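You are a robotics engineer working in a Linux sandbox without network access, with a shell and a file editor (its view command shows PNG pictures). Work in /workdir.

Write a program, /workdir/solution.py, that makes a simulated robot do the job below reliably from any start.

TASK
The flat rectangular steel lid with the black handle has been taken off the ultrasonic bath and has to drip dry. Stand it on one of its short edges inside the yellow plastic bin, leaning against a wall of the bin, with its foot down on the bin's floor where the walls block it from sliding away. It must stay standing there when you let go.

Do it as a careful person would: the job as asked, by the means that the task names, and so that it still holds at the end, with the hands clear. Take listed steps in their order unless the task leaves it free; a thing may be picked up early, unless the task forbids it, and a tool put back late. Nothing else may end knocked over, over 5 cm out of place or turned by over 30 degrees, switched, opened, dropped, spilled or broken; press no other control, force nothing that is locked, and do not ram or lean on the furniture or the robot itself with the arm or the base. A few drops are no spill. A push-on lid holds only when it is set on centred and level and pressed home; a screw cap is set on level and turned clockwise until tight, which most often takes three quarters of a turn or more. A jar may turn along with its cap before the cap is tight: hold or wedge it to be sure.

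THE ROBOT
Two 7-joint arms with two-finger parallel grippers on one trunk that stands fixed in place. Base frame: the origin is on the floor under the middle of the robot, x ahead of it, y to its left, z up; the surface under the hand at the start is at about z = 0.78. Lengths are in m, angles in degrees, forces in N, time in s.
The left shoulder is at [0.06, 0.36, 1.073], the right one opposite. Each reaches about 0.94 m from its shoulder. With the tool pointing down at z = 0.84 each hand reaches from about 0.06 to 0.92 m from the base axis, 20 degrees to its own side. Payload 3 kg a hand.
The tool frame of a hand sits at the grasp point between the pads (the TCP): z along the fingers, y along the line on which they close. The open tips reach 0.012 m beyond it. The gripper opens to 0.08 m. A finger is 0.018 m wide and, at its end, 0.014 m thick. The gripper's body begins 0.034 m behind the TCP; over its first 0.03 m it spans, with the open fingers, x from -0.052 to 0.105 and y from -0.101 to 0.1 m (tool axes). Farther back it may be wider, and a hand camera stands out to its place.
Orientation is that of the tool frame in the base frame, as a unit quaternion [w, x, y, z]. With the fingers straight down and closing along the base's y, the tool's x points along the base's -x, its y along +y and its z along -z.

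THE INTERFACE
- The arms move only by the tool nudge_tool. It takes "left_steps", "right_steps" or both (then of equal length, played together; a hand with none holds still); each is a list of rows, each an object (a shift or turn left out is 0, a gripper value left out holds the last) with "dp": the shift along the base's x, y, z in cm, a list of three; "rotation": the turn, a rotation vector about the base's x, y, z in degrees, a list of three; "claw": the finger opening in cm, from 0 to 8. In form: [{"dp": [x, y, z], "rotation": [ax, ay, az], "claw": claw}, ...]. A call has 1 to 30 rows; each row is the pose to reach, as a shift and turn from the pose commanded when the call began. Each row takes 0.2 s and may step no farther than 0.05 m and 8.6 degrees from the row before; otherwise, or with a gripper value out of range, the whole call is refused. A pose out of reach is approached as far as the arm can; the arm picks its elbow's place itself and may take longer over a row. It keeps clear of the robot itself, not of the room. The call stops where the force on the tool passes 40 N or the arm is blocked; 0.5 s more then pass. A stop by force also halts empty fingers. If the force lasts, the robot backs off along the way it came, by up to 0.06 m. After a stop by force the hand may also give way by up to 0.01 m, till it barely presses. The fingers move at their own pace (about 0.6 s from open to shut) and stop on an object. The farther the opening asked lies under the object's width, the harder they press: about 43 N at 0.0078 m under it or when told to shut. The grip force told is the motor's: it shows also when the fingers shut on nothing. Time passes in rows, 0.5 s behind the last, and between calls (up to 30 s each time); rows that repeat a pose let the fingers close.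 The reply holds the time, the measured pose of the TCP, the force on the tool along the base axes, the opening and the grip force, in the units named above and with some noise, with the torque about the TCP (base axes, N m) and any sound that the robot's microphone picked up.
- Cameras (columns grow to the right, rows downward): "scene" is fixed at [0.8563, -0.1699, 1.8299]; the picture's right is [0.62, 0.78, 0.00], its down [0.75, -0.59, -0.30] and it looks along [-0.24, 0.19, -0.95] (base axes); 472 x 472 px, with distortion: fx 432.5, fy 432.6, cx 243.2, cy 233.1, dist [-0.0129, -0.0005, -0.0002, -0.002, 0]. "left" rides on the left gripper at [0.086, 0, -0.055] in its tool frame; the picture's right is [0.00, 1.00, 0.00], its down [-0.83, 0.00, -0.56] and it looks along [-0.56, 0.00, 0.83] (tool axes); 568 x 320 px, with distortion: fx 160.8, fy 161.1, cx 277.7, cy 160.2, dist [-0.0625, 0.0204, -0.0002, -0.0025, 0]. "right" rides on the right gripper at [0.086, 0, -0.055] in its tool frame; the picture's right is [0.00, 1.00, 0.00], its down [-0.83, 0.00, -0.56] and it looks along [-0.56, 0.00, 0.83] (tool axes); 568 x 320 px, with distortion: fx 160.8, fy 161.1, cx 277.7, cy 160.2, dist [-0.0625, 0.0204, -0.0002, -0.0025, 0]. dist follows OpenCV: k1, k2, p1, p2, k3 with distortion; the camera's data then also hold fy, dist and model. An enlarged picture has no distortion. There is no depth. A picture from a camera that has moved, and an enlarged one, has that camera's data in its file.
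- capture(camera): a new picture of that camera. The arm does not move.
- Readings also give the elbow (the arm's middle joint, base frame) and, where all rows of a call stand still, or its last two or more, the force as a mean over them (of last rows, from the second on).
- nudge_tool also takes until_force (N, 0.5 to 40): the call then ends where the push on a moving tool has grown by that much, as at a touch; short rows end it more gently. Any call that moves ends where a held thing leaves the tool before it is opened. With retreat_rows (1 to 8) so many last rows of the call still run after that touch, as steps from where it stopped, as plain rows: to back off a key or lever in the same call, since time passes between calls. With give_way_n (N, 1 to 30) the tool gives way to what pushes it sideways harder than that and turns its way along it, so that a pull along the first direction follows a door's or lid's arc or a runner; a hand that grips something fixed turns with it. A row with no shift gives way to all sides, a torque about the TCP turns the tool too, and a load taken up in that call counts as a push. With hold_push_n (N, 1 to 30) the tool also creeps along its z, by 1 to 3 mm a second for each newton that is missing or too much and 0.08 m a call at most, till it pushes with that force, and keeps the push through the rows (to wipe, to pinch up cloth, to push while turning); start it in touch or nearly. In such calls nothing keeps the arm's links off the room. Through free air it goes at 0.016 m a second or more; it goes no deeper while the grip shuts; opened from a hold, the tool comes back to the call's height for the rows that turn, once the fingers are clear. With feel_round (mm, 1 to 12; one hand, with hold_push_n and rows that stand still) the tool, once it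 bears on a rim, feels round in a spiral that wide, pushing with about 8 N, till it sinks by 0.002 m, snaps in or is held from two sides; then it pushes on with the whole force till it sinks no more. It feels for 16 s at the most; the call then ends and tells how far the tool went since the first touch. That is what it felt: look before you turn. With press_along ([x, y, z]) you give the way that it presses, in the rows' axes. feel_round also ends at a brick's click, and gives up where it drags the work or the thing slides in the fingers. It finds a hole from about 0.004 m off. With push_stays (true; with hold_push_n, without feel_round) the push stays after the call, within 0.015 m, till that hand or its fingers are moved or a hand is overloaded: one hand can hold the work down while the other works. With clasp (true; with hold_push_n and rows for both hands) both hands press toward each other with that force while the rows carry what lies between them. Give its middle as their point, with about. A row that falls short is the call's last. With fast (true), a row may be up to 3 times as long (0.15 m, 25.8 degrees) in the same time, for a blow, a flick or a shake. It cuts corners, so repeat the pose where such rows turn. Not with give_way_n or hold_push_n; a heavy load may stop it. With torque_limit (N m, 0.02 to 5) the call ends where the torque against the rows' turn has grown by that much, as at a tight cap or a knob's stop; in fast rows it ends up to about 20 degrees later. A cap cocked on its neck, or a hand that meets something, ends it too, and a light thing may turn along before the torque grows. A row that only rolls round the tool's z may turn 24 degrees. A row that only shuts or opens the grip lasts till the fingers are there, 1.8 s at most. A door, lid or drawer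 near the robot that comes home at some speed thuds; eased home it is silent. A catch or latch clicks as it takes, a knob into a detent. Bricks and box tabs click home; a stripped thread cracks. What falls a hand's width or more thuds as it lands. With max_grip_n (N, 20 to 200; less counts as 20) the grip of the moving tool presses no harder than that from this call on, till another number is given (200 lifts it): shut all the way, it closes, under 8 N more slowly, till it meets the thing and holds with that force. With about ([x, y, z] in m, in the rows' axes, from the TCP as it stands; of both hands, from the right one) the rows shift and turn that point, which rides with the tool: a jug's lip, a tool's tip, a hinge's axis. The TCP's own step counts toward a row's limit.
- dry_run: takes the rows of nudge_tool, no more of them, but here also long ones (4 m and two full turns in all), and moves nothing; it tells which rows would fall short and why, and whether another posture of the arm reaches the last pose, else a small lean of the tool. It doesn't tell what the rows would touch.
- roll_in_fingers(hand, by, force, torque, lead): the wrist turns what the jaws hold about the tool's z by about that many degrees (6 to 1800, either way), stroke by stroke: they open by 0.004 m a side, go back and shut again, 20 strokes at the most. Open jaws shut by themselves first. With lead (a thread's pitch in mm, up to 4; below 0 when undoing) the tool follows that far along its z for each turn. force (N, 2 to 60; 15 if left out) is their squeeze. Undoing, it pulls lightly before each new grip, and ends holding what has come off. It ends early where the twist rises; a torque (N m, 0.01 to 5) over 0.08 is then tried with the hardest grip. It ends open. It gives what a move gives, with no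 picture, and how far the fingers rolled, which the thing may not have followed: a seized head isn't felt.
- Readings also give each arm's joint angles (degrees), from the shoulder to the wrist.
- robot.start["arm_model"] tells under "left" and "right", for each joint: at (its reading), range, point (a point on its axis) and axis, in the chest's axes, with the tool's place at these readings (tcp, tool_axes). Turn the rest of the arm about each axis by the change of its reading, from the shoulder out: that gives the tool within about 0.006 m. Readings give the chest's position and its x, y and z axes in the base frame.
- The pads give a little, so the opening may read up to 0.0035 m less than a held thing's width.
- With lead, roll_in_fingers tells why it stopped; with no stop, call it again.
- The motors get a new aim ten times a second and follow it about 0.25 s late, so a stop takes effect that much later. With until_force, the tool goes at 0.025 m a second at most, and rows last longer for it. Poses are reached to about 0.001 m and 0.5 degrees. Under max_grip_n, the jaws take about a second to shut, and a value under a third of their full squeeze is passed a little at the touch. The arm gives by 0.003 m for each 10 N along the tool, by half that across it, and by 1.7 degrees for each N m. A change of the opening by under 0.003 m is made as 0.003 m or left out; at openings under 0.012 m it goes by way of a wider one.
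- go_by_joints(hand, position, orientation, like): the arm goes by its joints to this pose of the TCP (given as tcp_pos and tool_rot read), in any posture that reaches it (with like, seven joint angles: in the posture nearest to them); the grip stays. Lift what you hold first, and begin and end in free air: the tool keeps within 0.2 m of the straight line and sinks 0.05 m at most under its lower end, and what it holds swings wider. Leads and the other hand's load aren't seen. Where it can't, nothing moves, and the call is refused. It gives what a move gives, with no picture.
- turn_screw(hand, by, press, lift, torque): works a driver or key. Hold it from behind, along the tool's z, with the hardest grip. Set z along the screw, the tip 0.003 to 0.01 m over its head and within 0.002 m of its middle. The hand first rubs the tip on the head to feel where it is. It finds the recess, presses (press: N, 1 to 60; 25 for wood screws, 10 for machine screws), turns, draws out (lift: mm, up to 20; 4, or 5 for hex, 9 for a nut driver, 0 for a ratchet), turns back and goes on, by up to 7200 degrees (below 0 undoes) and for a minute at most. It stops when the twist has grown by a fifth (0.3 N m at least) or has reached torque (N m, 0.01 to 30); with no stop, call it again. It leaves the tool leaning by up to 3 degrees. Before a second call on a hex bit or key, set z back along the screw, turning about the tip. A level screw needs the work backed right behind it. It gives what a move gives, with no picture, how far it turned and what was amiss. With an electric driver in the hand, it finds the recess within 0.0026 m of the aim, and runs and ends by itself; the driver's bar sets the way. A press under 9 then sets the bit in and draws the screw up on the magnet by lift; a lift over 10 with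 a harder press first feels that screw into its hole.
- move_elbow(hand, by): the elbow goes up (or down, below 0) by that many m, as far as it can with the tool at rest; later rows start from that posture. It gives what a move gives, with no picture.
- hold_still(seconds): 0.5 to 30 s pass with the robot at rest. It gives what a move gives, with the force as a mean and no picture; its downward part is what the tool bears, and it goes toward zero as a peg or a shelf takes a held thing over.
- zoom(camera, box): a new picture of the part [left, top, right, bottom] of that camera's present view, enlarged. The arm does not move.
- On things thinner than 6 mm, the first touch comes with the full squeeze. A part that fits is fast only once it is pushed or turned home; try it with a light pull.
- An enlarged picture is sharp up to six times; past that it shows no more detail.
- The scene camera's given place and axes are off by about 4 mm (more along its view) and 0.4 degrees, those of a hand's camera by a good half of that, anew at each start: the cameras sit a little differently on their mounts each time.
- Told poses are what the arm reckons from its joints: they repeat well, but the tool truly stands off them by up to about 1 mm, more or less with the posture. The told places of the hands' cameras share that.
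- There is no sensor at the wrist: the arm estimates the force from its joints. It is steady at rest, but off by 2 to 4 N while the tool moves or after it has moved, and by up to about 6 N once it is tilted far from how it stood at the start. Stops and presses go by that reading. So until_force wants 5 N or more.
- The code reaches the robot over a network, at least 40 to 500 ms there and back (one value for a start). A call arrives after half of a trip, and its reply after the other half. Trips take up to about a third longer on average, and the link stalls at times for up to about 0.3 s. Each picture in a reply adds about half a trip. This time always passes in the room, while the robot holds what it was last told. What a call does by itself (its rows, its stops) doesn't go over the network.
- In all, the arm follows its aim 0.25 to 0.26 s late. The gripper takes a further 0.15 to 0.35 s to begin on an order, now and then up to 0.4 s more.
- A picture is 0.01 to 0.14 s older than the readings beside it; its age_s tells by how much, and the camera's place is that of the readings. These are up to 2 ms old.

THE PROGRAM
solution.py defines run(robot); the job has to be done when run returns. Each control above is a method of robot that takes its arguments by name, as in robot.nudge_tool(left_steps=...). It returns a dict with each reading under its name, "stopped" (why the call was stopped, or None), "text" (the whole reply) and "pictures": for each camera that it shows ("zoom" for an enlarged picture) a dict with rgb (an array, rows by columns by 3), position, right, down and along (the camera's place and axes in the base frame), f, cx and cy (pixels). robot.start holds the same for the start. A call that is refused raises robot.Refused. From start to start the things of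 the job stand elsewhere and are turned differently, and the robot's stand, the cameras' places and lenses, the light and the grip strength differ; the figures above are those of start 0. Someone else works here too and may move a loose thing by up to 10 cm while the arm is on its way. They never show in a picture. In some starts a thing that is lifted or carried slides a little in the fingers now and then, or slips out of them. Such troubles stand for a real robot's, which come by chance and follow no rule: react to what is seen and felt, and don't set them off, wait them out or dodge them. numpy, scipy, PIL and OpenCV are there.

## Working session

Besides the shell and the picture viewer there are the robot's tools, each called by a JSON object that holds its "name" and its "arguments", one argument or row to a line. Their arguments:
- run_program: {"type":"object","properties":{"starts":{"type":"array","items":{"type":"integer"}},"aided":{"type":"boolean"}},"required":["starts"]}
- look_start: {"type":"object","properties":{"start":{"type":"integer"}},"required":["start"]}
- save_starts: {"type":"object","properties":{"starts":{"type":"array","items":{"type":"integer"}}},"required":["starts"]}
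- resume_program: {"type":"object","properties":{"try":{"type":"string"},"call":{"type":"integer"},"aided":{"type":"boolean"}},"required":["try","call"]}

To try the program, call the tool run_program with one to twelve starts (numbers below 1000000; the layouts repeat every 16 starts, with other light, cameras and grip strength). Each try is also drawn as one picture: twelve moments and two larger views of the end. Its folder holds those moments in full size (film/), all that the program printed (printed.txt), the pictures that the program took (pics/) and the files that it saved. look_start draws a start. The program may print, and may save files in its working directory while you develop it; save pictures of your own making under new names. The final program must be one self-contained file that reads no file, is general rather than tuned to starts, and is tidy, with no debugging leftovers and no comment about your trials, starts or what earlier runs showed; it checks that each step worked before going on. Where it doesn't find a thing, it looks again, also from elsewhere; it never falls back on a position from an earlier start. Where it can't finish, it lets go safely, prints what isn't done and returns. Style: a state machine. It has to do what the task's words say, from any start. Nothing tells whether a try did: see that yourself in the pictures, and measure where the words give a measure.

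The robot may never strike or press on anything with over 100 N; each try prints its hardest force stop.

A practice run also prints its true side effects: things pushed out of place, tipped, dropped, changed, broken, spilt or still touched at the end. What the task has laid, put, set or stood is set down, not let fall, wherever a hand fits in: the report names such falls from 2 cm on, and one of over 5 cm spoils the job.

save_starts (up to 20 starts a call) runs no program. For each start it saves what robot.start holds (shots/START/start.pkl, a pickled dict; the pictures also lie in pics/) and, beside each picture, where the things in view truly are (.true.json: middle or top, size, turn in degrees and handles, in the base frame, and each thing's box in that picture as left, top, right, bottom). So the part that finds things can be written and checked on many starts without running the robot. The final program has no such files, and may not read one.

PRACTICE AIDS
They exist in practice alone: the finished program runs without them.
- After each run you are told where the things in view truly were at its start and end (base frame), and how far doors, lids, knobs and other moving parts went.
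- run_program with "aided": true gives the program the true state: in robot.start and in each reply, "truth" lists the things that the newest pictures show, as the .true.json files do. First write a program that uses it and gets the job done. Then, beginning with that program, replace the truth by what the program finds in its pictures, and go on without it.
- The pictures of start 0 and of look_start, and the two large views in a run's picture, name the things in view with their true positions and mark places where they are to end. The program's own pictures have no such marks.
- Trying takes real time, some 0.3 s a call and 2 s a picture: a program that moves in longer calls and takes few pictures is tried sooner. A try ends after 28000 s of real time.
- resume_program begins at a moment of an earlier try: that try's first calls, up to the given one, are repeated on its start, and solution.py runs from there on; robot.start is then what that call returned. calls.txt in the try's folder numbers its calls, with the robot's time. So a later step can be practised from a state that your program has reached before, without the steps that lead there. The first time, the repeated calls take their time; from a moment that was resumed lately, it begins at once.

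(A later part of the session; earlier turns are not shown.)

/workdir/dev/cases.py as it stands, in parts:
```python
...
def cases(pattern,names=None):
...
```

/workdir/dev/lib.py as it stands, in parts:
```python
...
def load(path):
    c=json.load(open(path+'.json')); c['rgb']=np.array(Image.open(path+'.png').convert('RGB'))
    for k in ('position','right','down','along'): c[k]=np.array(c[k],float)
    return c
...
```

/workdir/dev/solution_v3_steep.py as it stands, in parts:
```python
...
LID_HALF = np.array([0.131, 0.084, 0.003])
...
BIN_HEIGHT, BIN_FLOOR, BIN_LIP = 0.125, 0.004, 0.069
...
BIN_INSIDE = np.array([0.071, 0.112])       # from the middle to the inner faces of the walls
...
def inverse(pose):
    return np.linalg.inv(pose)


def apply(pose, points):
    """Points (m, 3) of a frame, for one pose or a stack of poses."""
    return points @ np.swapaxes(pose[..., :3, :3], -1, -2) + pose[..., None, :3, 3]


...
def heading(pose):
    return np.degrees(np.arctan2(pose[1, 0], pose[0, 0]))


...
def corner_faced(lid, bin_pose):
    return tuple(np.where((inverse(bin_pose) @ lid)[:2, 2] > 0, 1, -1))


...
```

View /workdir/runs/045_start2071/film.png

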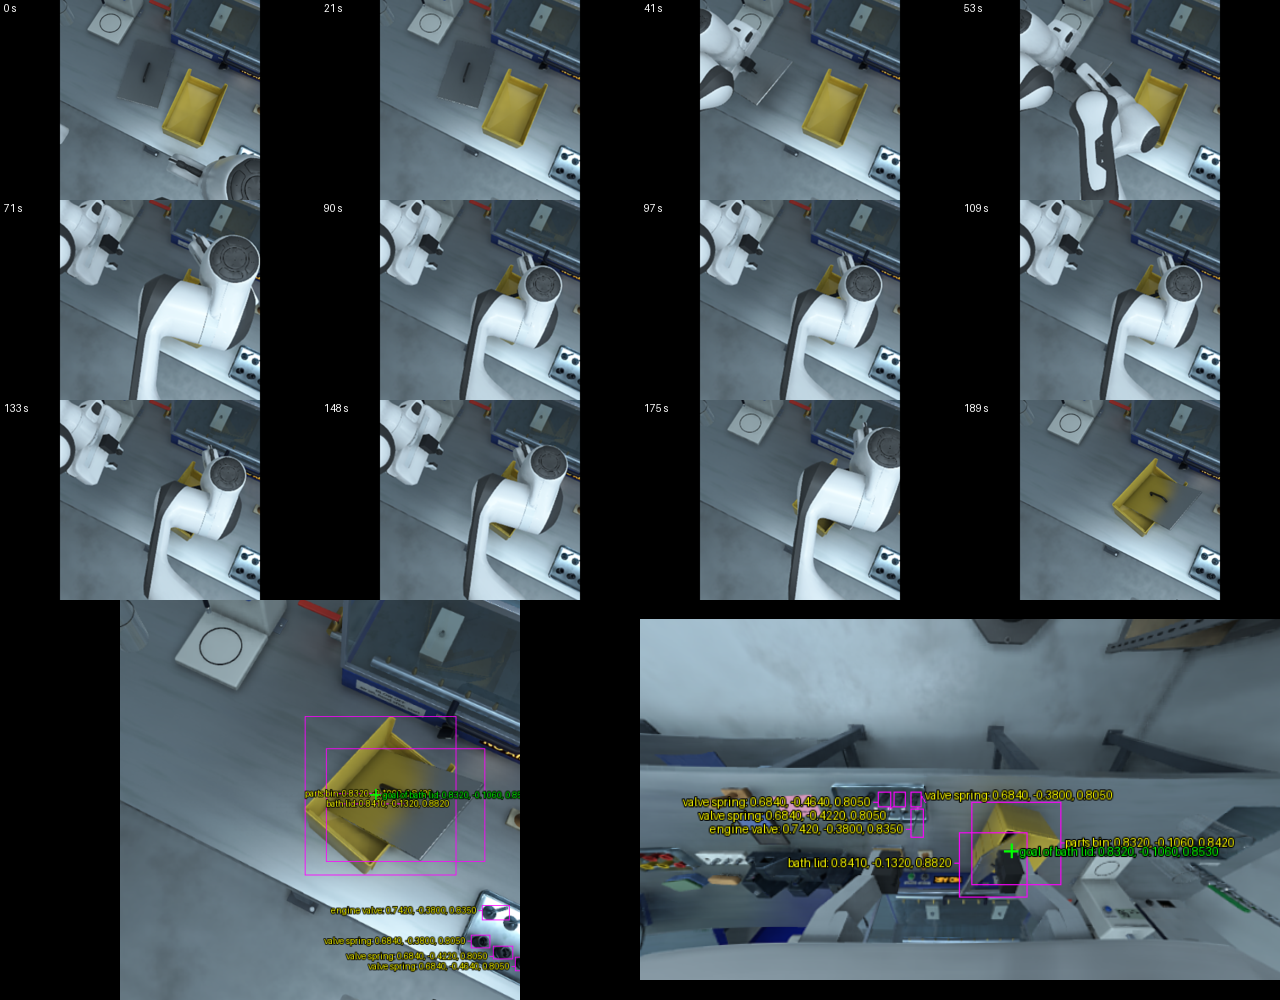

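```bash
cd /workdir; cat > dev/t_feet.py <<'E'
import sys,pickle,glob,numpy as np
exec(''.join(open(f).read() for f in sorted(glob.glob('/workdir/src/*.py'))))
np.set_printoptions(precision=1,suppress=True,linewidth=200)
def describe(lid,b):
    L=inverse(b)@lid
    feet=apply(L,np.array([[-1,1,-1],[-1,-1,-1]])*LID_HALF)
    c=corner_faced(lid,b)
    side=feet[np.argmax(feet[:,0]*c[0])]; end=feet[np.argmax(feet[:,1]*c[1])]
    skew=np.degrees(np.arctan2(abs(L[0,1]),abs(L[1,1])))
    nslope=np.degrees(np.arccos(abs(L[2,2])))
    # the edge that leans on the far long wall
    top=end+L[:3,0]*(BIN_HEIGHT-end[2])/L[2,0]
    return f"corner {c[0]:+d}{c[1]:+d} skew {skew:.1f} slope {nslope:.1f} sidegap {1000*(BIN_INSIDE[0]-side[0]*c[0]):.1f} z {1000*side[2]:.1f} endgap {1000*(BIN_INSIDE[1]-end[1]*c[1]):.1f} z {1000*end[2]:.1f} endx {1000*end[0]*c[0]:.1f} rimgap {1000*(BIN_INSIDE[0]+top[0]*c[0]):.1f} rimy {1000*top[1]*c[1]:.1f}"
if __name__=='__main__':
  for d in sorted(glob.glob('/workdir/runs/'+sys.argv[1])):
    C=pickle.load(open(d+'/cases.pkl','rb')); print(d)
    b=None
    for i,c in enumerate(C):
        if c['name'] in('fit_held_lid','fit_standing_lid'):
            nb=[k for k in C[i+1:i+2] if k['name']=='fit_bin' and k['n']==c['n']]
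            if nb: b=nb[0]['pose']
            if b is not None and c['pose'][2,3]<0.96: print(c['n'],c['name'][4:8],describe(c['pose'],b),np.round(1000*b[:2,3]),f'{heading(b):.1f}')
E
python3 dev/t_feet.py '04[45]_*'; ls runs | sed 's/_start.*//' | uniq -c | tr '\n' ' '; ls runs/*/cases.pkl | sed 's/_start.*//' | uniq -c | tr '\n' ' '; cat dev/statics.py | head -80
```

```text
/workdir/runs/044_start2077
6 held corner +1-1 skew 42.0 slope 76.3 sidegap 7.2 z 8.5 endgap 5.1 z 2.5 endx -48.5 rimgap -2.7 rimy 90.2 [ 847. -155.] 70.3
15 stan corner +1-1 skew 37.8 slope 70.2 sidegap 6.2 z 3.4 endgap 4.4 z 3.1 endx -38.2 rimgap -2.0 rimy 80.9 [ 847. -155.] 70.3
23 held corner +1-1 skew 40.9 slope 76.4 sidegap 11.5 z 10.3 endgap 4.4 z 11.3 endx -50.6 rimgap 0.1 rimy 89.1 [ 850. -152.] 68.7
27 held corner +1-1 skew 32.2 slope 81.7 sidegap 20.0 z 19.5 endgap 29.2 z 17.0 endx -38.6 rimgap 18.2 rimy 75.8 [ 851. -151.] 68.4
32 held corner +1-1 skew 46.0 slope 79.0 sidegap 7.4 z 3.0 endgap 7.3 z 2.4 endx -57.3 rimgap -3.2 rimy 87.8 [ 859. -150.] 67.1
41 stan corner +1-1 skew 45.4 slope 79.1 sidegap 3.5 z 2.2 endgap 9.2 z -3.1 endx -52.0 rimgap -1.2 rimy 88.0 [ 859. -150.] 67.1
49 stan corner +1-1 skew 45.5 slope 79.0 sidegap 6.9 z 1.5 endgap -1.4 z 3.0 endx -55.7 rimgap -0.5 rimy 95.7 [ 856. -147.] 66.4
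/workdir/runs/045_start2071
6 held corner +1-1 skew 42.1 slope 78.1 sidegap 15.3 z 1.2 endgap 2.0 z 2.7 endx -56.9 rimgap -4.3 rimy 92.0 [ 812. -128.] 86.2
15 stan corner +1-1 skew 37.7 slope 72.0 sidegap 13.7 z -2.3 endgap 2.0 z 2.4 endx -45.5 rimgap -4.0 rimy 82.9 [ 812. -128.] 86.2
23 held corner +1-1 skew 42.4 slope 78.4 sidegap 15.8 z 5.3 endgap 3.5 z 11.1 endx -57.9 rimgap -1.5 rimy 89.9 [ 813. -127.] 85.6
27 held corner +1-1 skew 32.8 slope 81.8 sidegap 19.2 z 19.0 endgap 28.3 z 19.9 endx -39.2 rimgap 19.3 rimy 75.1 [ 813. -127.] 85.7
32 held corner +1-1 skew 42.9 slope 78.6 sidegap 15.7 z 0.6 endgap 1.5 z 1.9 endx -59.0 rimgap -5.6 rimy 92.9 [ 822. -117.] 80.7
41 stan corner +1-1 skew 37.7 slope 71.8 sidegap 14.2 z -2.7 endgap 0.8 z 2.5 endx -45.9 rimgap -4.5 rimy 83.6 [ 822. -117.] 80.7
49 held corner +1-1 skew 42.5 slope 78.6 sidegap 15.2 z 4.8 endgap 3.5 z 10.6 endx -57.7 rimgap -1.0 rimy 90.0 [ 824. -115.] 79.6
53 held corner +1-1 skew 32.6 slope 81.6 sidegap 19.1 z 19.2 endgap 27.6 z 21.0 endx -38.7 rimgap 20.0 rimy 75.1 [ 824. -115.] 79.7
58 held corner +1-1 skew 43.7 slope 78.9 sidegap 13.9 z 3.4 endgap 3.3 z 2.5 endx -58.8 rimgap -5.7 rimy 92.6 [ 833. -105.] 74.8
67 stan corner +1-1 skew 39.4 slope 72.4 sidegap 12.9 z -2.7 endgap 1.3 z 2.6 endx -48.5 rimgap -5.1 rimy 83.0 [ 833. -105.] 74.8
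75 stan corner +1-1 skew 34.9 slope 73.8 sidegap 10.8 z -5.5 endgap -16.5 z -0.0 endx -35.9 rimgap 7.8 rimy 104.4 [ 829. -109.] 74.7
78 stan corner +1+1 skew 0.8 slope 43.6 sidegap 9.0 z -2.6 endgap 50.7 z -7.2 endx 59.8 rimgap -8.1 rimy 63.1 [ 829. -109.] 74.7
      1 002       1 003       1 004       1 005       1 006       1 007       1 008       1 009       8 010       8 011       2 012      12 013       6 014       5 015       6 016      10 017       4 018      12 019      12 020      12 021       4 022       4 023       8 024       1 025       1 026       8 027       8 028       4 029      12 030      12 031      10 032       1 033      12 034      12 035      12 036       2 037       1 038      12 039       1 040      12 041      12 042       1 043       1 044       1 045       8 runs/011       2 runs/012      12 runs/013       6 runs/014       5 runs/015       6 runs/016      10 runs/017       4 runs/018       4 runs/022       4 runs/023       8 runs/024       8 runs/027       8 runs/028       4 runs/029      12 runs/030      10 runs/032       1 runs/033       2 runs/037       1 runs/044       1 runs/045 import numpy as np
from scipy.optimize import linprog
W,L,H=0.168,0.262,0.121; XF,XR,YF,YR=0.067,0.071,0.109,0.114; hc=0.0045
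def need(contacts,com):
    def ok(mu):
        cols=[]
        for p,n in contacts:
            n=n/np.linalg.norm(n); t=np.cross(n,[.3,.5,.81]); t/=np.linalg.norm(t); u=np.cross(n,t)
            for k in np.arange(16)*np.pi/8:
                f=n+mu*(np.cos(k)*t+np.sin(k)*u); cols.append([*f,*np.cross(p-com,f)])
        A=np.array(cols).T
        return linprog(np.ones(A.shape[1]),A_eq=A,b_eq=[0,0,1,0,0,0],A_ub=np.ones((1,A.shape[1])),b_ub=[3.]).status==0
    lo,hi=0,1
    for _ in range(9):
        m=(lo+hi)/2
        if ok(m): hi=m
        else: lo=m
    return hi
X,Y,Z=np.eye(3)
def pose(A,th,a):
    th,a=np.radians([th,a]); n=np.array([np.cos(th),np.sin(th),0]); e=np.array([np.sin(th),-np.cos(th),0])
    u=np.cos(a)*n+np.sin(a)*Z; w=-np.sin(a)*n+np.cos(a)*Z; B=A+W*e
    return B,u,w,(A+B)/2+L/2*u+hc*w
for a in (42,46,52,62,68,72,75,78,80,83):
    A=np.array([XR-H/np.tan(np.radians(a)),W/2,0]); B,u,w,c=pose(A,0,a); s=H/u[2]
    print('straight',a,round(need([(A,Z),(B,Z),(A+s*u,w),(B+s*u,w)],c),2),end=' | ')
print()
for th in (5,10,15,20,25,30,35,40,43,46,49):
    t=np.radians(th); d=(XF+XR-W*np.sin(t))/np.cos(t); a=np.degrees(np.arctan2(H,d))
    A=np.array([-XF,0,0]); B,u,w,c=pose(A,th,a); s=H/u[2]; nr=np.cross(Y,u); nr*=-np.sign(nr[0]); ne=np.cross(X,u); ne*=-np.sign(ne[1])
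    base=[(A,Z),(B,Z),(A,X),(B+s*u,nr)]
    print(f'yaw {th} slope {a:.0f}: A only {need(base,c):.2f}; B at end wall {need(base+[(B,Y)],c):.2f}; A in corner/top on end rim {need(base+[(A+s*u,ne)],c):.2f}; no wall {need([base[0],base[1],base[3]],c):.2f}')
```

```bash
cd /workdir; cat > dev/t_feet2.py <<'E'
import sys; sys.path.insert(0,'dev')
from t_feet import *
for d in sorted(sum([glob.glob('/workdir/runs/'+a) for a in sys.argv[1:]],[])):
    try: C=pickle.load(open(d+'/cases.pkl','rb'))
    except Exception: continue
    rows=[];b=None
    for i,c in enumerate(C):
        if c['name'] in('fit_held_lid','fit_standing_lid'):
            nb=[k for k in C[i+1:i+2] if k['name']=='fit_bin' and k['n']==c['n']]
            if nb: rows.append((c,nb[0]['pose']))
    held=[r for r in rows if r[0]['name']=='fit_held_lid']; st=[r for r in rows if r[0]['name']!='fit_held_lid']
    if len(held)<2: continue
    (c0,b0),(c1,b1)=held[-2:]
    m=inverse(b0)@b1; k=corner_faced(c1['pose'],b1)
    print(d[14:],describe(c1['pose'],b1).replace('corner ','').replace('gap',''),'| bin',np.round(1000*m[:2,3]*k),f'{heading(m)*k[0]*k[1]:.1f}','|',describe(st[0][0]['pose'],st[0][1])[12:46] if st else '')
E
python3 dev/t_feet2.py '027_*' '028_*' '029_*' '030_*' '032_*' '033_*' '037_*' | sort -k2,2 | sed 's/_start/ /'
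```

```text
027 72 +1+1 skew 44.1 slope 78.8 side 8.8 z 3.6 end 5.2 z 4.1 endx -54.7 rim -0.8 rimy 89.9 | bin [4. 7.] 3.6 | 
027 79 +1+1 skew 46.1 slope 79.0 side 12.7 z 1.9 end 2.1 z 4.3 endx -62.8 rim -6.8 rimy 91.7 | bin [6. 5.] 0.9 | 
028 80 +1+1 skew 45.9 slope 78.3 side 4.1 z 2.9 end 3.2 z 4.0 endx -53.7 rim 0.5 rimy 90.3 | bin [-0.  7.] 1.6 | 
028 81 +1+1 skew 45.9 slope 78.6 side 7.0 z 3.7 end 4.6 z 4.8 endx -56.7 rim -2.1 rimy 89.4 | bin [3. 7.] 1.2 | 
030 111 +1+1 skew 43.6 slope 76.7 side 3.6 z 2.1 end 5.4 z 0.7 endx -48.6 rim 0.4 rimy 87.0 | bin [ 7. 14.] 3.3 | 
030 97 +1+1 skew 45.8 slope 78.4 side 3.9 z 0.5 end 2.2 z 2.2 endx -53.4 rim 0.9 rimy 90.8 | bin [-1.  4.] 1.6 | 
032 112 +1+1 skew 45.6 slope 78.7 side 5.5 z 3.0 end 5.1 z 2.8 endx -54.5 rim -0.6 rimy 89.6 | bin [2. 5.] 1.4 | 
032 127 +1+1 skew 45.2 slope 77.4 side 4.2 z 1.8 end 4.0 z 1.1 endx -52.4 rim -1.3 rimy 88.7 | bin [ 5. 10.] 1.7 | 
027 71 +1-1 skew 45.4 slope 78.9 side 9.3 z 1.5 end 4.2 z 3.7 endx -58.0 rim -2.5 rimy 89.8 | bin [2. 6.] 1.7 | 
027 77 +1-1 skew 45.1 slope 78.8 side 7.1 z 1.0 end 5.4 z 0.3 endx -55.0 rim -1.9 rimy 89.4 | bin [3. 8.] 2.3 | 
028 72 +1-1 skew 46.2 slope 78.4 side 0.9 z 2.3 end 8.8 z 0.6 endx -51.1 rim 1.4 rimy 85.7 | bin [-2.  9.] 0.7 | 
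028 76 +1-1 skew 45.0 slope 78.0 side 11.2 z -1.3 end 1.3 z 1.1 endx -59.0 rim -5.3 rimy 90.9 | bin [6. 8.] 2.5 | 
028 83 +1-1 skew 46.6 slope 78.8 side 8.7 z 1.6 end 3.4 z 2.1 endx -59.8 rim -5.2 rimy 90.6 | bin [4. 5.] 0.9 | 
028 85 +1-1 skew 45.0 slope 78.8 side 16.1 z -5.7 end -0.5 z -1.3 endx -63.8 rim -8.2 rimy 92.5 | bin [10.  6.] 2.7 | 
029 86 +1-1 skew 44.9 slope 78.4 side 8.1 z 0.0 end 3.2 z 0.9 endx -55.6 rim -2.2 rimy 90.3 | bin [4. 8.] 2.7 | 
030 101 +1-1 skew 44.2 slope 78.4 side 12.7 z -2.3 end -1.3 z -5.2 endx -58.9 rim -8.5 rimy 96.3 | bin [11.  4.] 2.8 | 
030 102 +1-1 skew 45.1 slope 78.3 side 3.5 z 4.1 end 5.9 z 3.7 endx -51.6 rim 1.5 rimy 88.5 | bin [2. 9.] 2.7 | 
030 103 +1-1 skew 46.3 slope 79.0 side 7.7 z 5.6 end 3.5 z 6.5 endx -58.3 rim -2.7 rimy 91.3 | bin [2. 5.] 0.9 | 
030 104 +1-1 skew 45.5 slope 79.0 side 6.1 z 3.2 end 4.5 z 4.0 endx -55.0 rim -0.0 rimy 90.3 | bin [0. 6.] 2.0 | 
030 108 +1-1 skew 45.6 slope 78.4 side 4.2 z 5.4 end 5.9 z 5.1 endx -53.3 rim 0.4 rimy 88.7 | bin [1. 8.] 1.8 | 
030 109 +1-1 skew 46.0 slope 78.7 side 4.6 z 1.1 end 4.9 z 2.5 endx -54.5 rim 0.3 rimy 88.8 | bin [1. 6.] 2.3 | 
030 99 +1-1 skew 46.5 slope 78.7 side 8.3 z -0.5 end 4.0 z -1.0 endx -59.0 rim -5.6 rimy 90.0 | bin [4. 6.] 1.1 | 
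032 117 +1-1 skew 46.2 slope 78.6 side 11.1 z -2.8 end 0.4 z 1.2 endx -61.4 rim -5.5 rimy 91.5 | bin [4. 4.] 0.8 | 
032 118 +1-1 skew 45.5 slope 78.6 side 5.1 z 2.2 end 5.6 z 2.9 endx -53.9 rim 0.2 rimy 88.5 | bin [3. 8.] 2.0 | 
032 120 +1-1 skew 44.8 slope 78.3 side 11.6 z 1.6 end 7.5 z 4.5 endx -59.0 rim -4.2 rimy 85.6 | bin [ 6. 13.] 2.8 | 
032 2003 +1-1 skew 46.3 slope 78.8 side 8.0 z 0.3 end 3.8 z 0.3 endx -58.5 rim -4.6 rimy 90.3 | bin [3. 6.] 0.5 | 
032 76 +1-1 skew 44.7 slope 78.9 side 9.9 z 2.8 end 6.3 z 4.2 endx -57.0 rim -2.1 rimy 88.3 | bin [4. 9.] 2.5 | 
033 2003 +1-1 skew 46.2 slope 78.5 side 7.4 z 1.1 end 4.3 z 0.7 endx -57.6 rim -4.3 rimy 89.7 | bin [4. 7.] 0.4 | 
037 2040 +1-1 skew 45.0 slope 79.1 side 6.9 z 4.1 end 5.3 z 2.0 endx -54.7 rim -1.6 rimy 91.0 | bin [3. 5.] 2.0 | 
027 68 -1+1 skew 45.9 slope 77.3 side 3.9 z 3.0 end 5.7 z 5.8 endx -53.5 rim 0.3 rimy 85.7 | bin [ 2. 12.] 1.5 | 
029 92 -1+1 skew 44.2 slope 78.0 side 7.3 z 2.8 end 2.0 z 3.3 endx -53.3 rim -0.6 rimy 91.7 | bin [6. 7.] 3.1 | 
032 116 -1+1 skew 44.8 slope 78.1 side 0.7 z -0.8 end 3.3 z -0.9 endx -48.1 rim 3.9 rimy 90.1 | bin [-2.  7.] 2.1 | 
027 73 -1-1 skew 45.7 slope 78.8 side 7.5 z 4.1 end 5.0 z 4.6 endx -56.7 rim -2.2 rimy 89.7 | bin [4. 7.] 2.4 | 
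027 74 -1-1 skew 45.9 slope 79.1 side 6.5 z -2.8 end 5.0 z -2.0 endx -56.1 rim -1.7 rimy 89.1 | bin [1. 6.] 1.1 | 
027 75 -1-1 skew 45.1 slope 78.6 side 3.8 z 4.0 end 6.0 z 4.4 endx -51.8 rim 2.2 rimy 88.6 | bin [-2. 10.] 1.9 | 
028 78 -1-1 skew 45.4 slope 78.5 side 3.9 z 1.8 end 5.5 z 0.6 endx -52.4 rim 0.2 rimy 89.1 | bin [2. 7.] 2.2 | 
028 82 -1-1 skew 46.2 slope 78.1 side 7.0 z 1.0 end 3.3 z 1.6 endx -57.3 rim -3.9 rimy 89.6 | bin [5. 7.] 1.2 | 
029 89 -1-1 skew 47.6 slope 78.8 side 5.2 z 2.6 end 3.7 z 7.0 endx -58.2 rim -0.7 rimy 88.9 | bin [-3.  7.] -0.3 | 
029 94 -1-1 skew 24.9 slope 69.6 side 9.8 z 0.8 end 21.6 z 1.2 endx -9.6 rim 19.9 rimy 70.7 | bin [-1.  0.] 0.0 | 
030 106 -1-1 skew 46.3 slope 78.6 side 3.5 z 1.6 end 6.1 z 2.5 endx -53.9 rim 0.5 rimy 87.6 | bin [-1.  7.] 0.8 | 
030 107 -1-1 skew 46.4 slope 76.9 side 2.0 z 0.5 end 8.9 z 5.7 endx -52.7 rim 1.9 rimy 80.4 | bin [-3. 18.] 0.6 | 
030 98 -1-1 skew 47.2 slope 79.3 side 8.8 z 0.8 end 5.3 z 3.3 endx -61.0 rim -4.3 rimy 88.5 | bin [2. 6.] 0.6 | 
032 123 -1-1 skew 46.6 slope 78.6 side 9.1 z 2.8 end 7.3 z 4.8 endx -60.1 rim -4.6 rimy 86.1 | bin [ 1. 12.] 0.2 | 
032 126 -1-1 skew 47.0 slope 78.8 side 3.4 z 4.3 end 6.3 z 3.4 endx -55.3 rim -1.2 rimy 88.5 | bin [-0.  5.] 0.0 | 
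037 2041 -1-1 skew 44.8 slope 78.7 side 5.6 z 3.1 end 7.8 z 3.2 endx -53.0 rim 0.7 rimy 86.9 | bin [2. 9.] 2.2 | 
```

```bash
cd /workdir; time python3 dev/statics.py; cat src/e_fit.py
```

```text
straight 42 0.41 | straight 46 0.46 | straight 52 0.5 | straight 62 0.45 | straight 68 0.37 | straight 72 0.3 | straight 75 0.24 | straight 78 0.19 | straight 80 0.15 | straight 83 0.1 | 
yaw 5 slope 44: A only 1.00; B at end wall 0.49; A in corner/top on end rim 0.63; no wall 1.00
yaw 10 slope 48: A only 1.00; B at end wall 0.47; A in corner/top on end rim 0.56; no wall 1.00
yaw 15 slope 51: A only 1.00; B at end wall 0.44; A in corner/top on end rim 0.49; no wall 1.00
yaw 20 slope 55: A only 1.00; B at end wall 0.40; A in corner/top on end rim 0.43; no wall 1.00
yaw 25 slope 59: A only 1.00; B at end wall 0.35; A in corner/top on end rim 0.37; no wall 1.00
yaw 30 slope 63: A only 0.89; B at end wall 0.30; A in corner/top on end rim 0.32; no wall 0.89
yaw 35 slope 67: A only 0.76; B at end wall 0.26; A in corner/top on end rim 0.26; no wall 0.76
yaw 40 slope 72: A only 0.61; B at end wall 0.21; A in corner/top on end rim 0.21; no wall 0.61
yaw 43 slope 75: A only 0.51; B at end wall 0.18; A in corner/top on end rim 0.17; no wall 0.51
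yaw 46 slope 78: A only 0.38; B at end wall 0.15; A in corner/top on end rim 0.13; no wall 0.38
yaw 49 slope 82: A only 0.25; B at end wall 0.11; A in corner/top on end rim 0.09; no wall 0.25

# ---------------------------------------------------------------- finding the bin and the lid

# Points along edges of a thing as one camera sees them; out points across the edge, off the thing.
# part names what they belong to, and contrast how they show: "yellow", "dark" or "any".
Edges = namedtuple("Edges", "part contrast points along out")
# match: for each part, the share of its points in sight that lie on an edge of the picture
# offsets: for each camera, how far from the fitted pose the thing seems to it
Fit = namedtuple("Fit", "pose match offsets")

# How far a fit may move a frame: along its x, y, z in m and about them in radians.
ON_BENCH = np.array([0.03, 0.03, 1e-5, 1e-5, 1e-5, 0.3])
IN_FINGERS = np.array([0.012, 0.0015, 0.012, 0.025, 0.15, 0.025])
ON_ITS_FOOT = np.array([0.015, 0.015, 0.002, 0.01, 0.1, 0.15])
ANYWHERE = np.array([0.02, 0.02, 0.02, 0.2, 0.2, 0.2])

# How the lid may have moved in the tool's frame.
SMALL_SLIPS = [turn(Y, angle) for angle in (6, -6, 13, -13)] + [shift(0.012), shift(-0.012), shift(z=0.012)]
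LARGE_SLIPS = [turn(Y, angle) for angle in (21, -21, 30, -30)] + [shift(0.026), shift(-0.026)]
# How it may have moved about the middle of its foot, x being the way that it leans.
SETTLINGS = [shift(x) @ turn(Y, angle) for x, angle in ((0, 0), (0, 4), (0.009, 0), (0, -4), (-0.009, 8))]

ON_EDGE = 0.0018               # m
# The change from pixel to pixel at which an edge counts half.
FAINT = {"yellow": 0.02, "dark": 0.033, "any": 0.008}


def along_line(first, last, count):
    parts = (np.arange(count)[:, None] + 1) / (count + 1)
    return first + parts * (last - first), np.tile(unit(last - first), (count, 1))


def bin_edge_table():
    """The bin's edges: points, directions, and the normals of the two faces that meet there."""
    rows = []
    for axis, sign in product((0, 1), (1, -1)):
        normal, sideways = sign * np.eye(3)[axis], np.eye(3)[1 - axis]
        rim, base = np.append(BIN_RIM_HALF, 0), np.append(BIN_BASE_HALF, 0)
        top = BIN_LIP if (axis, sign) == (1, -1) else BIN_HEIGHT
        wall = unit(normal - Z * (rim - base)[axis] / BIN_HEIGHT)
        count = 14 if axis == 0 else 9
        for half, height, face in ((base + (rim - base) * top / BIN_HEIGHT, top, Z), (base, 0, -Z)):
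            points, along = along_line(half * (normal - sideways) + height * Z,
                                       half * (normal + sideways) + height * Z, count)
            rows += [(p, a, wall, face) for p, a in zip(points, along)]
        if axis == 0:
            for end in (Y, -Y):
                points, along = along_line(base * (normal + end), rim * (normal + end) + BIN_HEIGHT * Z, 6)
                rows += [(p, a, wall, end) for p, a in zip(points, along)]
    return [np.array(column) for column in zip(*rows)]


def handle_curve():
    """Points and directions along the middle of the handle."""
    bar = along_line(np.array([-BAR_HALF + 0.004, 0, BAR_HEIGHT]), np.array([BAR_HALF - 0.004, 0, BAR_HEIGHT]), 11)
    points, along = list(bar[0]), list(bar[1])
    for end in (1, -1):
        for angle in np.radians([30, 60, 90]):
            spoke = np.array([end * np.sin(angle), 0, np.cos(angle)])
            points.append(np.array([end * (BAR_HALF - BAR_BEND), 0, BAR_HEIGHT - BAR_BEND]) + BAR_BEND * spoke)
            along.append(np.cross(spoke, Y))
        points.append(np.array([end * BAR_HALF, 0, 0.009]))
        along.append(Z)
    return np.array(points), np.array(along)


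def plate_edge_table():
    """The plate's edges: points, directions, and the normals of the two faces that meet there."""
    half, rows = LID_HALF - LID_BEVEL, []
    for axis, count in enumerate((13, 9, 1)):
        direction, first, second = np.roll(np.eye(3), -axis, axis=0)
        for one, other in product((first, -first), (second, -second)):
            points, along = along_line(half * (one + other - direction), half * (one + other + direction), count)
            rows += [(p, a, one, other) for p, a in zip(points, along)]
    return [np.array(column) for column in zip(*rows)]


BIN_EDGES, PLATE_EDGES = bin_edge_table(), plate_edge_table()
HANDLE_POINTS, HANDLE_ALONG = handle_curve()
PLATE_RIM = np.array([(x, y, 0) for x, y in product(np.linspace(-1, 1, 9), np.linspace(-1, 1, 7))
                      if max(abs(x), abs(y)) == 1]) * LID_HALF
PLATE_FACE = np.array([(x, y, 1) for x, y in product(np.linspace(-0.88, 0.88, 13), np.linspace(-0.8, 0.8, 9))
                       if max(abs(x), abs(y)) > 0.55]) * LID_HALF


def rotate(pose, vectors):
    return vectors @ np.swapaxes(pose[..., :3, :3], -1, -2)


def bin_outline(view, poses):
    """For one pose or many: edge points, directions, ways out, and which lie on the outline."""
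    points = apply(poses, BIN_EDGES[0])
    along, first, second = (rotate(poses, vectors) for vectors in BIN_EDGES[1:])
    sight = view.position - points
    out = unit(np.cross(along, sight))
    out *= np.sign(dot(out, first + second))[..., None]
    return points, along, out, dot(first, sight) * dot(second, sight) < 0


def bin_edges(view, pose, lid):
    points, along, out, keep = bin_outline(view, pose)
    keep &= view.sees(points)
    if lid is not None:
        keep &= ~view.behind_lid(points, lid)
    sides = np.abs(BIN_EDGES[1][:, 1]) > 0.5
    return [Edges(part, "yellow", points[keep], along[keep], out[keep])
            for part, keep in (("sides", keep & sides), ("ends", keep & ~sides))]


def plate_edges(eye):
    """The plate's edges that show from this point, in the lid's frame."""
    points, along, first, second = PLATE_EDGES
    sight = unit(eye - points)
    out = np.cross(along, sight)
    shows = (np.maximum(dot(first, sight), dot(second, sight)) > 0.1) & (np.linalg.norm(out, axis=1) > 0.25)
    sides = np.abs(along[:, 0]) > 0.5
    return [Edges(part, "any", points[keep], along[keep], unit(out[keep]))
            for part, keep in (("sides", shows & sides), ("ends", shows & ~sides))]


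def handle_edges(eye):
    """The outline of the handle from this point, in the lid's frame: its flanks and its two ends."""
    sight = unit(eye - HANDLE_POINTS)
    out = np.cross(HANDLE_ALONG, sight)
    keep = np.linalg.norm(out, axis=1) > 0.5
    out = np.concatenate([unit(out[keep]), -unit(out[keep])])
    flanks = np.tile(HANDLE_POINTS[keep], (2, 1)) + BAR_RADIUS * out
    tips, ways = [], []
    for end in (X, -X):
        way = unit(end - sight[5] * (end @ sight[5]))
        last = np.argmax(-sight @ way / (sight @ sight[5]))
        for aside in (-0.5, 0.0, 0.5):
            ways.append(unit(way - sight[last] * (way @ sight[last]) + aside * np.cross(way, sight[last])))
            tips.append(HANDLE_POINTS[last] + BAR_RADIUS * ways[-1])
    tips, ways = np.array(tips), np.array(ways)
    return [Edges("handle", "dark", flanks, np.tile(HANDLE_ALONG[keep], (2, 1)), out),
            Edges("ends", "dark", tips, 0.3 * unit(np.cross(ways, eye - tips)), ways)]


def lid_edges(view, pose, bin_pose):
    eye = apply(inverse(pose), view.position[None])[0]
    edges = []
    for part, contrast, points, along, out in plate_edges(eye) + handle_edges(eye):
        points = apply(pose, points)
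        keep = view.sees(points)
        if contrast == "dark":
            keep &= ~view.behind_lid(points, pose, 0.0)
        if bin_pose is not None:
            keep &= ~view.behind_bin(points, bin_pose)
        edges.append(Edges(part, contrast, points[keep], rotate(pose, along)[keep], rotate(pose, out)[keep]))
    return edges


def edge_marks(view, edges, reach):
    """Search the picture across each edge point.

    Gives the offsets in m and the strengths of the likeliest edges, and the size of a pixel there.
    """
    pixels = view.project(edges.points)
    across = (view.project(edges.points + 1e-4 * edges.out) - pixels) / 1e-4
    lengthwise = (view.project(edges.points + 1e-4 * edges.along) - pixels) / 1e-4
    offsets = np.linspace(-reach, reach, 2 * int(reach / 0.0005) + 1)
    spread = np.linspace(-1, 1, 7) * (0.002 if edges.contrast == "dark" else 0.005)
    spots = (pixels[:, None, None] + offsets[:, None, None] * across[:, None, None]
             + spread[:, None] * lengthwise[:, None, None])
    profile = view.sample(view.yellow if edges.contrast == "yellow" else view.light, spots).mean(axis=2)
    pixel = 1 / np.linalg.norm(across, axis=1)
    width = max(np.median(pixel) / 0.0005, 1.0)
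    rise = ndimage.gaussian_filter1d(profile, 0.6 * width, axis=1, order=1, mode="nearest") * width
    rise = {"yellow": -rise, "dark": rise, "any": np.abs(rise)}[edges.contrast] / FAINT[edges.contrast]
    peaks = np.where((rise == ndimage.maximum_filter1d(rise, 5, axis=1)) & (rise > 0), rise, 0)
    peaks[:, [0, -1]] = 0
    best = np.argsort(-peaks, axis=1)[:, :4]
    peaks = np.take_along_axis(peaks, best, axis=1)
    return offsets[best], peaks ** 2 / (1 + peaks ** 2) * np.sqrt(peaks / (peaks[:, :1] + 1e-9)), pixel


def moved(pose, change):
    step = shift(*change[:3])
    step[:3, :3] = Rotation.from_rotvec(change[3:6]).as_matrix()
    return pose @ step


def fit_edges(views, edges_of, pose, freedom, reaches=(0.016, 0.008, 0.005)):
    """Move a frame till a thing's edges lie on edges of the pictures; each camera may be a little off."""
    freedom = np.concatenate([freedom, np.repeat([view.doubt(pose[:3, 3]) for view in views], 3)])
    total, match = np.zeros(len(freedom)), {}
    for reach in reaches:
        found = []
        for index, view in enumerate(views):
            seeming = shift(*total[6:].reshape(-1, 3)[index]) @ pose
            for edges in edges_of(view, seeming):
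                if len(edges.points):
                    out = edges.out @ pose[:3, :3]
                    slopes = np.hstack([out, np.cross(apply(inverse(seeming), edges.points), out),
                                        np.kron(np.eye(len(views))[index], edges.out)])
                    found.append((np.full(len(out), edges.part), slopes, *edge_marks(view, edges, reach)))
        if not found:
            return Fit(pose, {}, {})
        parts, slopes, offsets, strengths, pixel = map(np.concatenate, zip(*found))
        change = np.zeros(len(freedom))
        for blur in np.geomspace(reach / 2, max(reach / 6, 0.001), 8):
            weights = strengths * np.exp(-0.5 * ((offsets - (slopes @ change)[:, None]) / blur) ** 2)
            weights /= (weights.sum(axis=1, keepdims=True) + 0.15) * (0.002 ** 2 + pixel[:, None] ** 2)
            change = np.linalg.solve(slopes.T @ (weights.sum(axis=1)[:, None] * slopes) + np.diag(freedom ** -2.0),
                                     slopes.T @ dot(weights, offsets) - total / freedom ** 2)
        pose, total = moved(pose, change), total + change
        near = np.abs(offsets - (slopes @ change)[:, None]) < ON_EDGE + 0.7 * pixel[:, None]
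        hits = (strengths * near).max(axis=1)
        match = {part: (hits[parts == part].sum() + 1) / ((parts == part).sum() + 2) * len(hits) / (len(hits) + 4)
                 for part in set(parts)}
    return Fit(pose, match, dict(zip((view.camera for view in views), total[6:].reshape(-1, 3))))


def score(fit):
    """From 0 to 1; a thing scores well only if all its parts in sight do."""
    return np.prod(list(fit.match.values())) ** (1 / len(fit.match)) if fit.match else 0.0


def plainness(views, lid, bin_pose):
    """The share of the plate's face in sight that shows no edges, as it should."""
    points = apply(lid, PLATE_FACE)
    around = points[:, None] + 0.005 * rotate(lid, np.array([X, -X, Y, -Y]))
    plain = [False]
    for view in views:
        seen = view.sees(points) & ~view.behind_bin(points, bin_pose)
        plain.extend(np.ptp(view.sample(view.light, view.project(around)), axis=1)[seen] < 0.12)
    return np.mean(plain)


def fit_bin(views, pose, lid=None):
    return fit_edges(views, lambda view, pose: bin_edges(view, pose, lid), pose, ON_BENCH)


def fit_bin_either_way(views, pose, lid):
    """The bin's low front is hard to tell from its back, so the fit turns it round only for a clear gain."""
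    same, turned = fit_bin(views, pose, lid), fit_bin(views, pose @ END_FOR_END, lid)
    return turned if score(turned) > score(same) + 0.015 else same


def fit_lid(views, frame, freedom, bin_pose, lid=shift()):
    """Fit the lid by moving a frame in which it has the pose lid."""
    fit = fit_edges(views, lambda view, pose: lid_edges(view, pose @ lid, bin_pose), frame, freedom)
    return fit._replace(pose=fit.pose @ lid)


def fit_lying_lid(views, pose, bin_pose):
    """The lid where it lies: flat on the bench, unless another pose fits clearly better."""
    free = fit_lid(views, pose, ANYWHERE, bin_pose)
    flat = fit_lid(views, laid_flat(free.pose), ON_BENCH, bin_pose)
    return flat if score(flat) > score(free) - 0.06 else free


def fit_held_lid(views, tool, hold, bin_pose):
    """The lid in the fingers, where it may have slid or swung about the line on which they close."""
    def fit_from(slip):
        return fit_lid(views, tool @ slip, IN_FINGERS, bin_pose, inverse(hold))

    unmoved = fit_from(np.eye(4))
    best = max(map(fit_from, SMALL_SLIPS), key=score)
    if max(score(best), score(unmoved)) < 0.65:
        best = max(best, *map(fit_from, LARGE_SLIPS), key=score)
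    return unmoved if score(unmoved) > score(best) - 0.03 else best


def fit_standing_lid(views, poses, bin_pose):
    """The lid near one of these poses: first as if it had settled on its foot, and from there freely."""
    fits = []
    for pose, settled in product(poses, SETTLINGS):
        foot = shift(*apply(pose, LID_POINTS)[1]) @ turn(Z, heading(pose))
        fits.append(fit_lid(views, foot @ settled, ON_ITS_FOOT, bin_pose, inverse(foot) @ pose))
    return fit_lid(views, max(fits, key=score).pose, ANYWHERE, bin_pose)


def within_reach(points):
    return (np.abs(points[..., 0] - 0.80) < 0.32) & (np.abs(points[..., 1]) < 0.62)


def search_bin(view):
    """The best fit of the bin to the large yellow patches of a picture, or None."""
    labels, count = ndimage.label(ndimage.binary_opening(view.yellow > 0.28, iterations=2))
    sizes = ndimage.sum_labels(np.ones(labels.shape), labels, np.arange(1, count + 1))
    fits = []
    for label in np.argsort(-sizes)[:3] + 1:
        middle = view.at_height(view.rays(np.argwhere(labels == label).mean(axis=0)[::-1]), BENCH_Z + 0.07)[0]
        area = sizes[label - 1] * np.sum((middle - view.position) ** 2) / view.focal.prod()
        if area < 0.006 or not within_reach(middle):
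            continue
        steps = np.arange(-0.048, 0.049, 0.012)
        places = np.array([shift(middle[0] + x, middle[1] + y, BENCH_Z) for x, y in product(steps, steps)])
        poses = (places[:, None] @ np.array([turn(Z, yaw) for yaw in range(0, 360, 6)])).reshape(-1, 4, 4)
        points, _, out, outline = bin_outline(view, poses)
        inner, outer = (view.sample(view.yellow, view.project(points + way * 0.008 * out)) > 0.28 for way in (-1, 1))
        cover = (outline & inner & ~outer).sum(axis=1) / outline.sum(axis=1)
        for pose in poses[np.argsort(-cover)[:4]]:
            fits += [fit_bin([view], pose), fit_bin([view], pose @ END_FOR_END)]
    return max(fits, key=score, default=None)


def dark_bars(view):
    """Rays to the two ends of each dark streak that could be the handle."""
    depth = (view.position[2] - BENCH_Z) / max(-view.axes[2, 2], 0.5)
    size = int(0.014 * view.focal[0] / depth) * 2 + 5
    disc = cv2.getStructuringElement(cv2.MORPH_ELLIPSE, (size, size))
    hollow = cv2.morphologyEx(view.light, cv2.MORPH_BLACKHAT, disc)
    bars = []
    for level in (0.3, 0.55):
        labels, _ = ndimage.label(hollow > level, np.ones((3, 3)))
        for label, part in enumerate(ndimage.find_objects(labels), 1):
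            pixels = (np.argwhere(labels[part] == label) + [part[0].start, part[1].start])[:, ::-1].astype(float)
            if len(pixels) < 20:
                continue
            middle = pixels.mean(axis=0)
            axis = np.linalg.eigh(np.cov(pixels.T))[1][:, 1]
            extent = (pixels - middle) @ axis
            rays = view.rays(middle + np.outer([extent.min(), extent.max()], axis))
            ends = view.at_height(rays, BENCH_Z + 0.05)
            if 0.04 < np.linalg.norm(ends[1] - ends[0]) < 0.14 and within_reach(ends).all() and view.sees(ends).any():
                bars.append(rays)
    return bars


def lids_under_bar(view, rays, heights, pitches, rolls):
    """Poses of the lid that would show its handle's bar along these rays."""
    grid = np.meshgrid(heights, np.radians(pitches), np.radians(rolls))
    heights, pitches, rolls = (part.ravel()[:, None] for part in grid)
    middle = view.at_height(unit(rays.sum(axis=0))[None], heights[:, 0])
    normal = unit(np.cross(*rays))
    level = unit(np.cross(normal, Z))
    x = np.cos(pitches) * level + np.sin(pitches) * np.cross(level, normal)
    y = unit(np.cross(Z, x))
    y = np.cos(rolls) * y + np.sin(rolls) * np.cross(x, y)
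    poses = np.tile(np.eye(4), (len(x), 1, 1))
    poses[:, :3] = np.stack([x, y, np.cross(x, y), middle - (BAR_HEIGHT - 0.002) * np.cross(x, y)], axis=-1)
    return poses


def lid_likeness(views, poses):
    """A quick score for many poses: a dark handle on a lighter ground, and edges round the plate."""
    likeness, count = np.zeros(len(poses)), np.full(len(poses), 0.3)
    handle = apply(poses, HANDLE_POINTS)
    rim = apply(poses, PLATE_RIM)
    for view in views:
        out = unit(np.cross(rotate(poses, HANDLE_ALONG), view.position - handle))
        light = [view.sample(view.light, view.project(handle + way * out)) for way in (0, 0.011, -0.011)]
        dark = np.clip(np.minimum(light[1], light[2]) - light[0], 0, 0.6).mean(axis=1) / 0.6
        steep = ndimage.maximum_filter(ndimage.gaussian_gradient_magnitude(view.light, 1), 3)
        edged = np.minimum(view.sample(steep, view.project(rim)) / 0.03, 1).mean(axis=1)
        seen = view.sees(handle[:, 5]) & (dot(poses[:, :3, 2], view.position - poses[:, :3, 3]) > 0)
        likeness += seen * (dark + 0.7 * edged)
        count += seen
    return likeness / count


def search_flat_lid(view, bin_pose):
    """The best fit of the lid lying on the bench, or None."""
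    height = BENCH_Z + LID_HALF[2] + BAR_HEIGHT - 0.002
    poses = [lids_under_bar(view, rays, [height], [0], [0])[0] for rays in dark_bars(view)]
    best = np.argsort(-lid_likeness([view], np.array(poses)))[:6] if poses else []
    return max((fit_lid([view], poses[i], ON_BENCH, bin_pose) for i in best), key=score, default=None)


def search_standing_lid(views, bin_pose):
    """The best fit of the lid leaning in the bin."""
    poses = [across_corner(bin_pose, corner, stance) for corner, stance in product(BIN_CORNERS, (STANDING, SLID_DOWN))]
    return fit_standing_lid(views, poses, bin_pose)


def search_tilted_lid(views, bin_pose):
    """The best fit of the lid lying anyhow with its handle in sight, or None."""
    guesses = []
    for view in views:
        for rays in dark_bars(view):
            poses = lids_under_bar(view, rays, np.arange(0.80, 0.97, 0.01), range(-60, 61, 10), range(-60, 61, 12))
            lowest = apply(poses, LID_POINTS)[..., 2].min(axis=1)
            poses = poses[(lowest > BENCH_Z - 0.012) & (lowest < BENCH_Z + BIN_HEIGHT + 0.012)]
            scores = lid_likeness(views, poses)
            guesses += [(scores[i], poses[i]) for i in np.argsort(-scores)[:6]]
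    guesses.sort(key=lambda guess: -guess[0])
    return max((fit_lid(views, pose, ANYWHERE, bin_pose) for _, pose in guesses[:18]), key=score, default=None)


def bin_guesses(views, last):
    """Poses at which the bin may stand, the cheapest to find first."""
    if last is not None:
        yield last
    yield from (fit.pose for fit in map(search_bin, views) if fit)


def lid_guesses(views, bin_pose):
    """Poses at which the lid may lie, the cheapest to find first."""
    yield from (fit.pose for fit in (search_flat_lid(view, bin_pose) for view in views) if fit)
    yield search_standing_lid(views, bin_pose).pose
    yield from (fit.pose for fit in [search_tilted_lid(views, bin_pose)] if fit)
real	0m3.885s
user	0m3.532s
sys	0m0.127s
```

```bash
cd /workdir; ls runs/045_start2071/film runs/045_start2071/pics | head -70; python3 - <<'E'
import pickle,cv2,numpy as np
L=pickle.load(open('runs/045_start2071/log.pkl','rb'))
ims=[]
for i in (73,76,77,78,79,80,81):
    n,kw,r=L[i]
    for k,p in r.get('pictures',{}).items():
        print(i,n,kw,p['rgb'].shape)
a=list(L[79][2]['pictures'].values())[0]['rgb']; s=list(L[76][2]['pictures'].values())[0]['rgb']
cv2.imwrite('/tmp/a.png',np.hstack([cv2.resize(x,(700,700),interpolation=cv2.INTER_CUBIC) for x in (s,a)])[...,::-1])
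E
```

```text
runs/045_start2071/film:
00_0s.png
01_21s.png
02_41s.png
03_53s.png
04_71s.png
05_90s.png
06_97s.png
07_109s.png
08_133s.png
09_148s.png
10_175s.png
11_189s.png

runs/045_start2071/pics:
070_right.json
070_right.png
071_scene.json
071_scene.png
072_left.json
072_left.png
073_right.json
073_right.png
074_scene.json
074_scene.png
075_left.json
075_left.png
076_right.json
076_right.png
077_zoom.json
077_zoom.png
078_zoom.json
078_zoom.png
079_right.json
079_right.png
088_zoom.json
088_zoom.png
089_zoom.json
089_zoom.png
090_right.json
090_right.png
097_zoom.json
097_zoom.png
098_zoom.json
098_zoom.png
099_right.json
099_right.png
102_zoom.json
102_zoom.png
103_zoom.json
103_zoom.png
104_right.json
104_right.png
108_zoom.json
108_zoom.png
109_zoom.json
109_zoom.png
110_right.json
110_right.png
118_zoom.json
118_zoom.png
119_zoom.json
119_zoom.png
120_right.json
120_right.png
127_zoom.json
127_zoom.png
128_zoom.json
128_zoom.png
129_right.json
73 zoom {'camera': 'scene', 'box': [199, 120, 427, 336]} (472, 472, 3)
76 capture {'camera': 'scene'} (472, 472, 3)
77 capture {'camera': 'left'} (320, 568, 3)
78 capture {'camera': 'right'} (320, 568, 3)
79 zoom {'camera': 'scene', 'box': [224, 155, 453, 332]} (472, 472, 3)
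80 zoom {'camera': 'left', 'box': [43, 160, 184, 242]} (319, 568, 3)
81 zoom {'camera': 'right', 'box': [272, 170, 355, 260]} (319, 568, 3)
```

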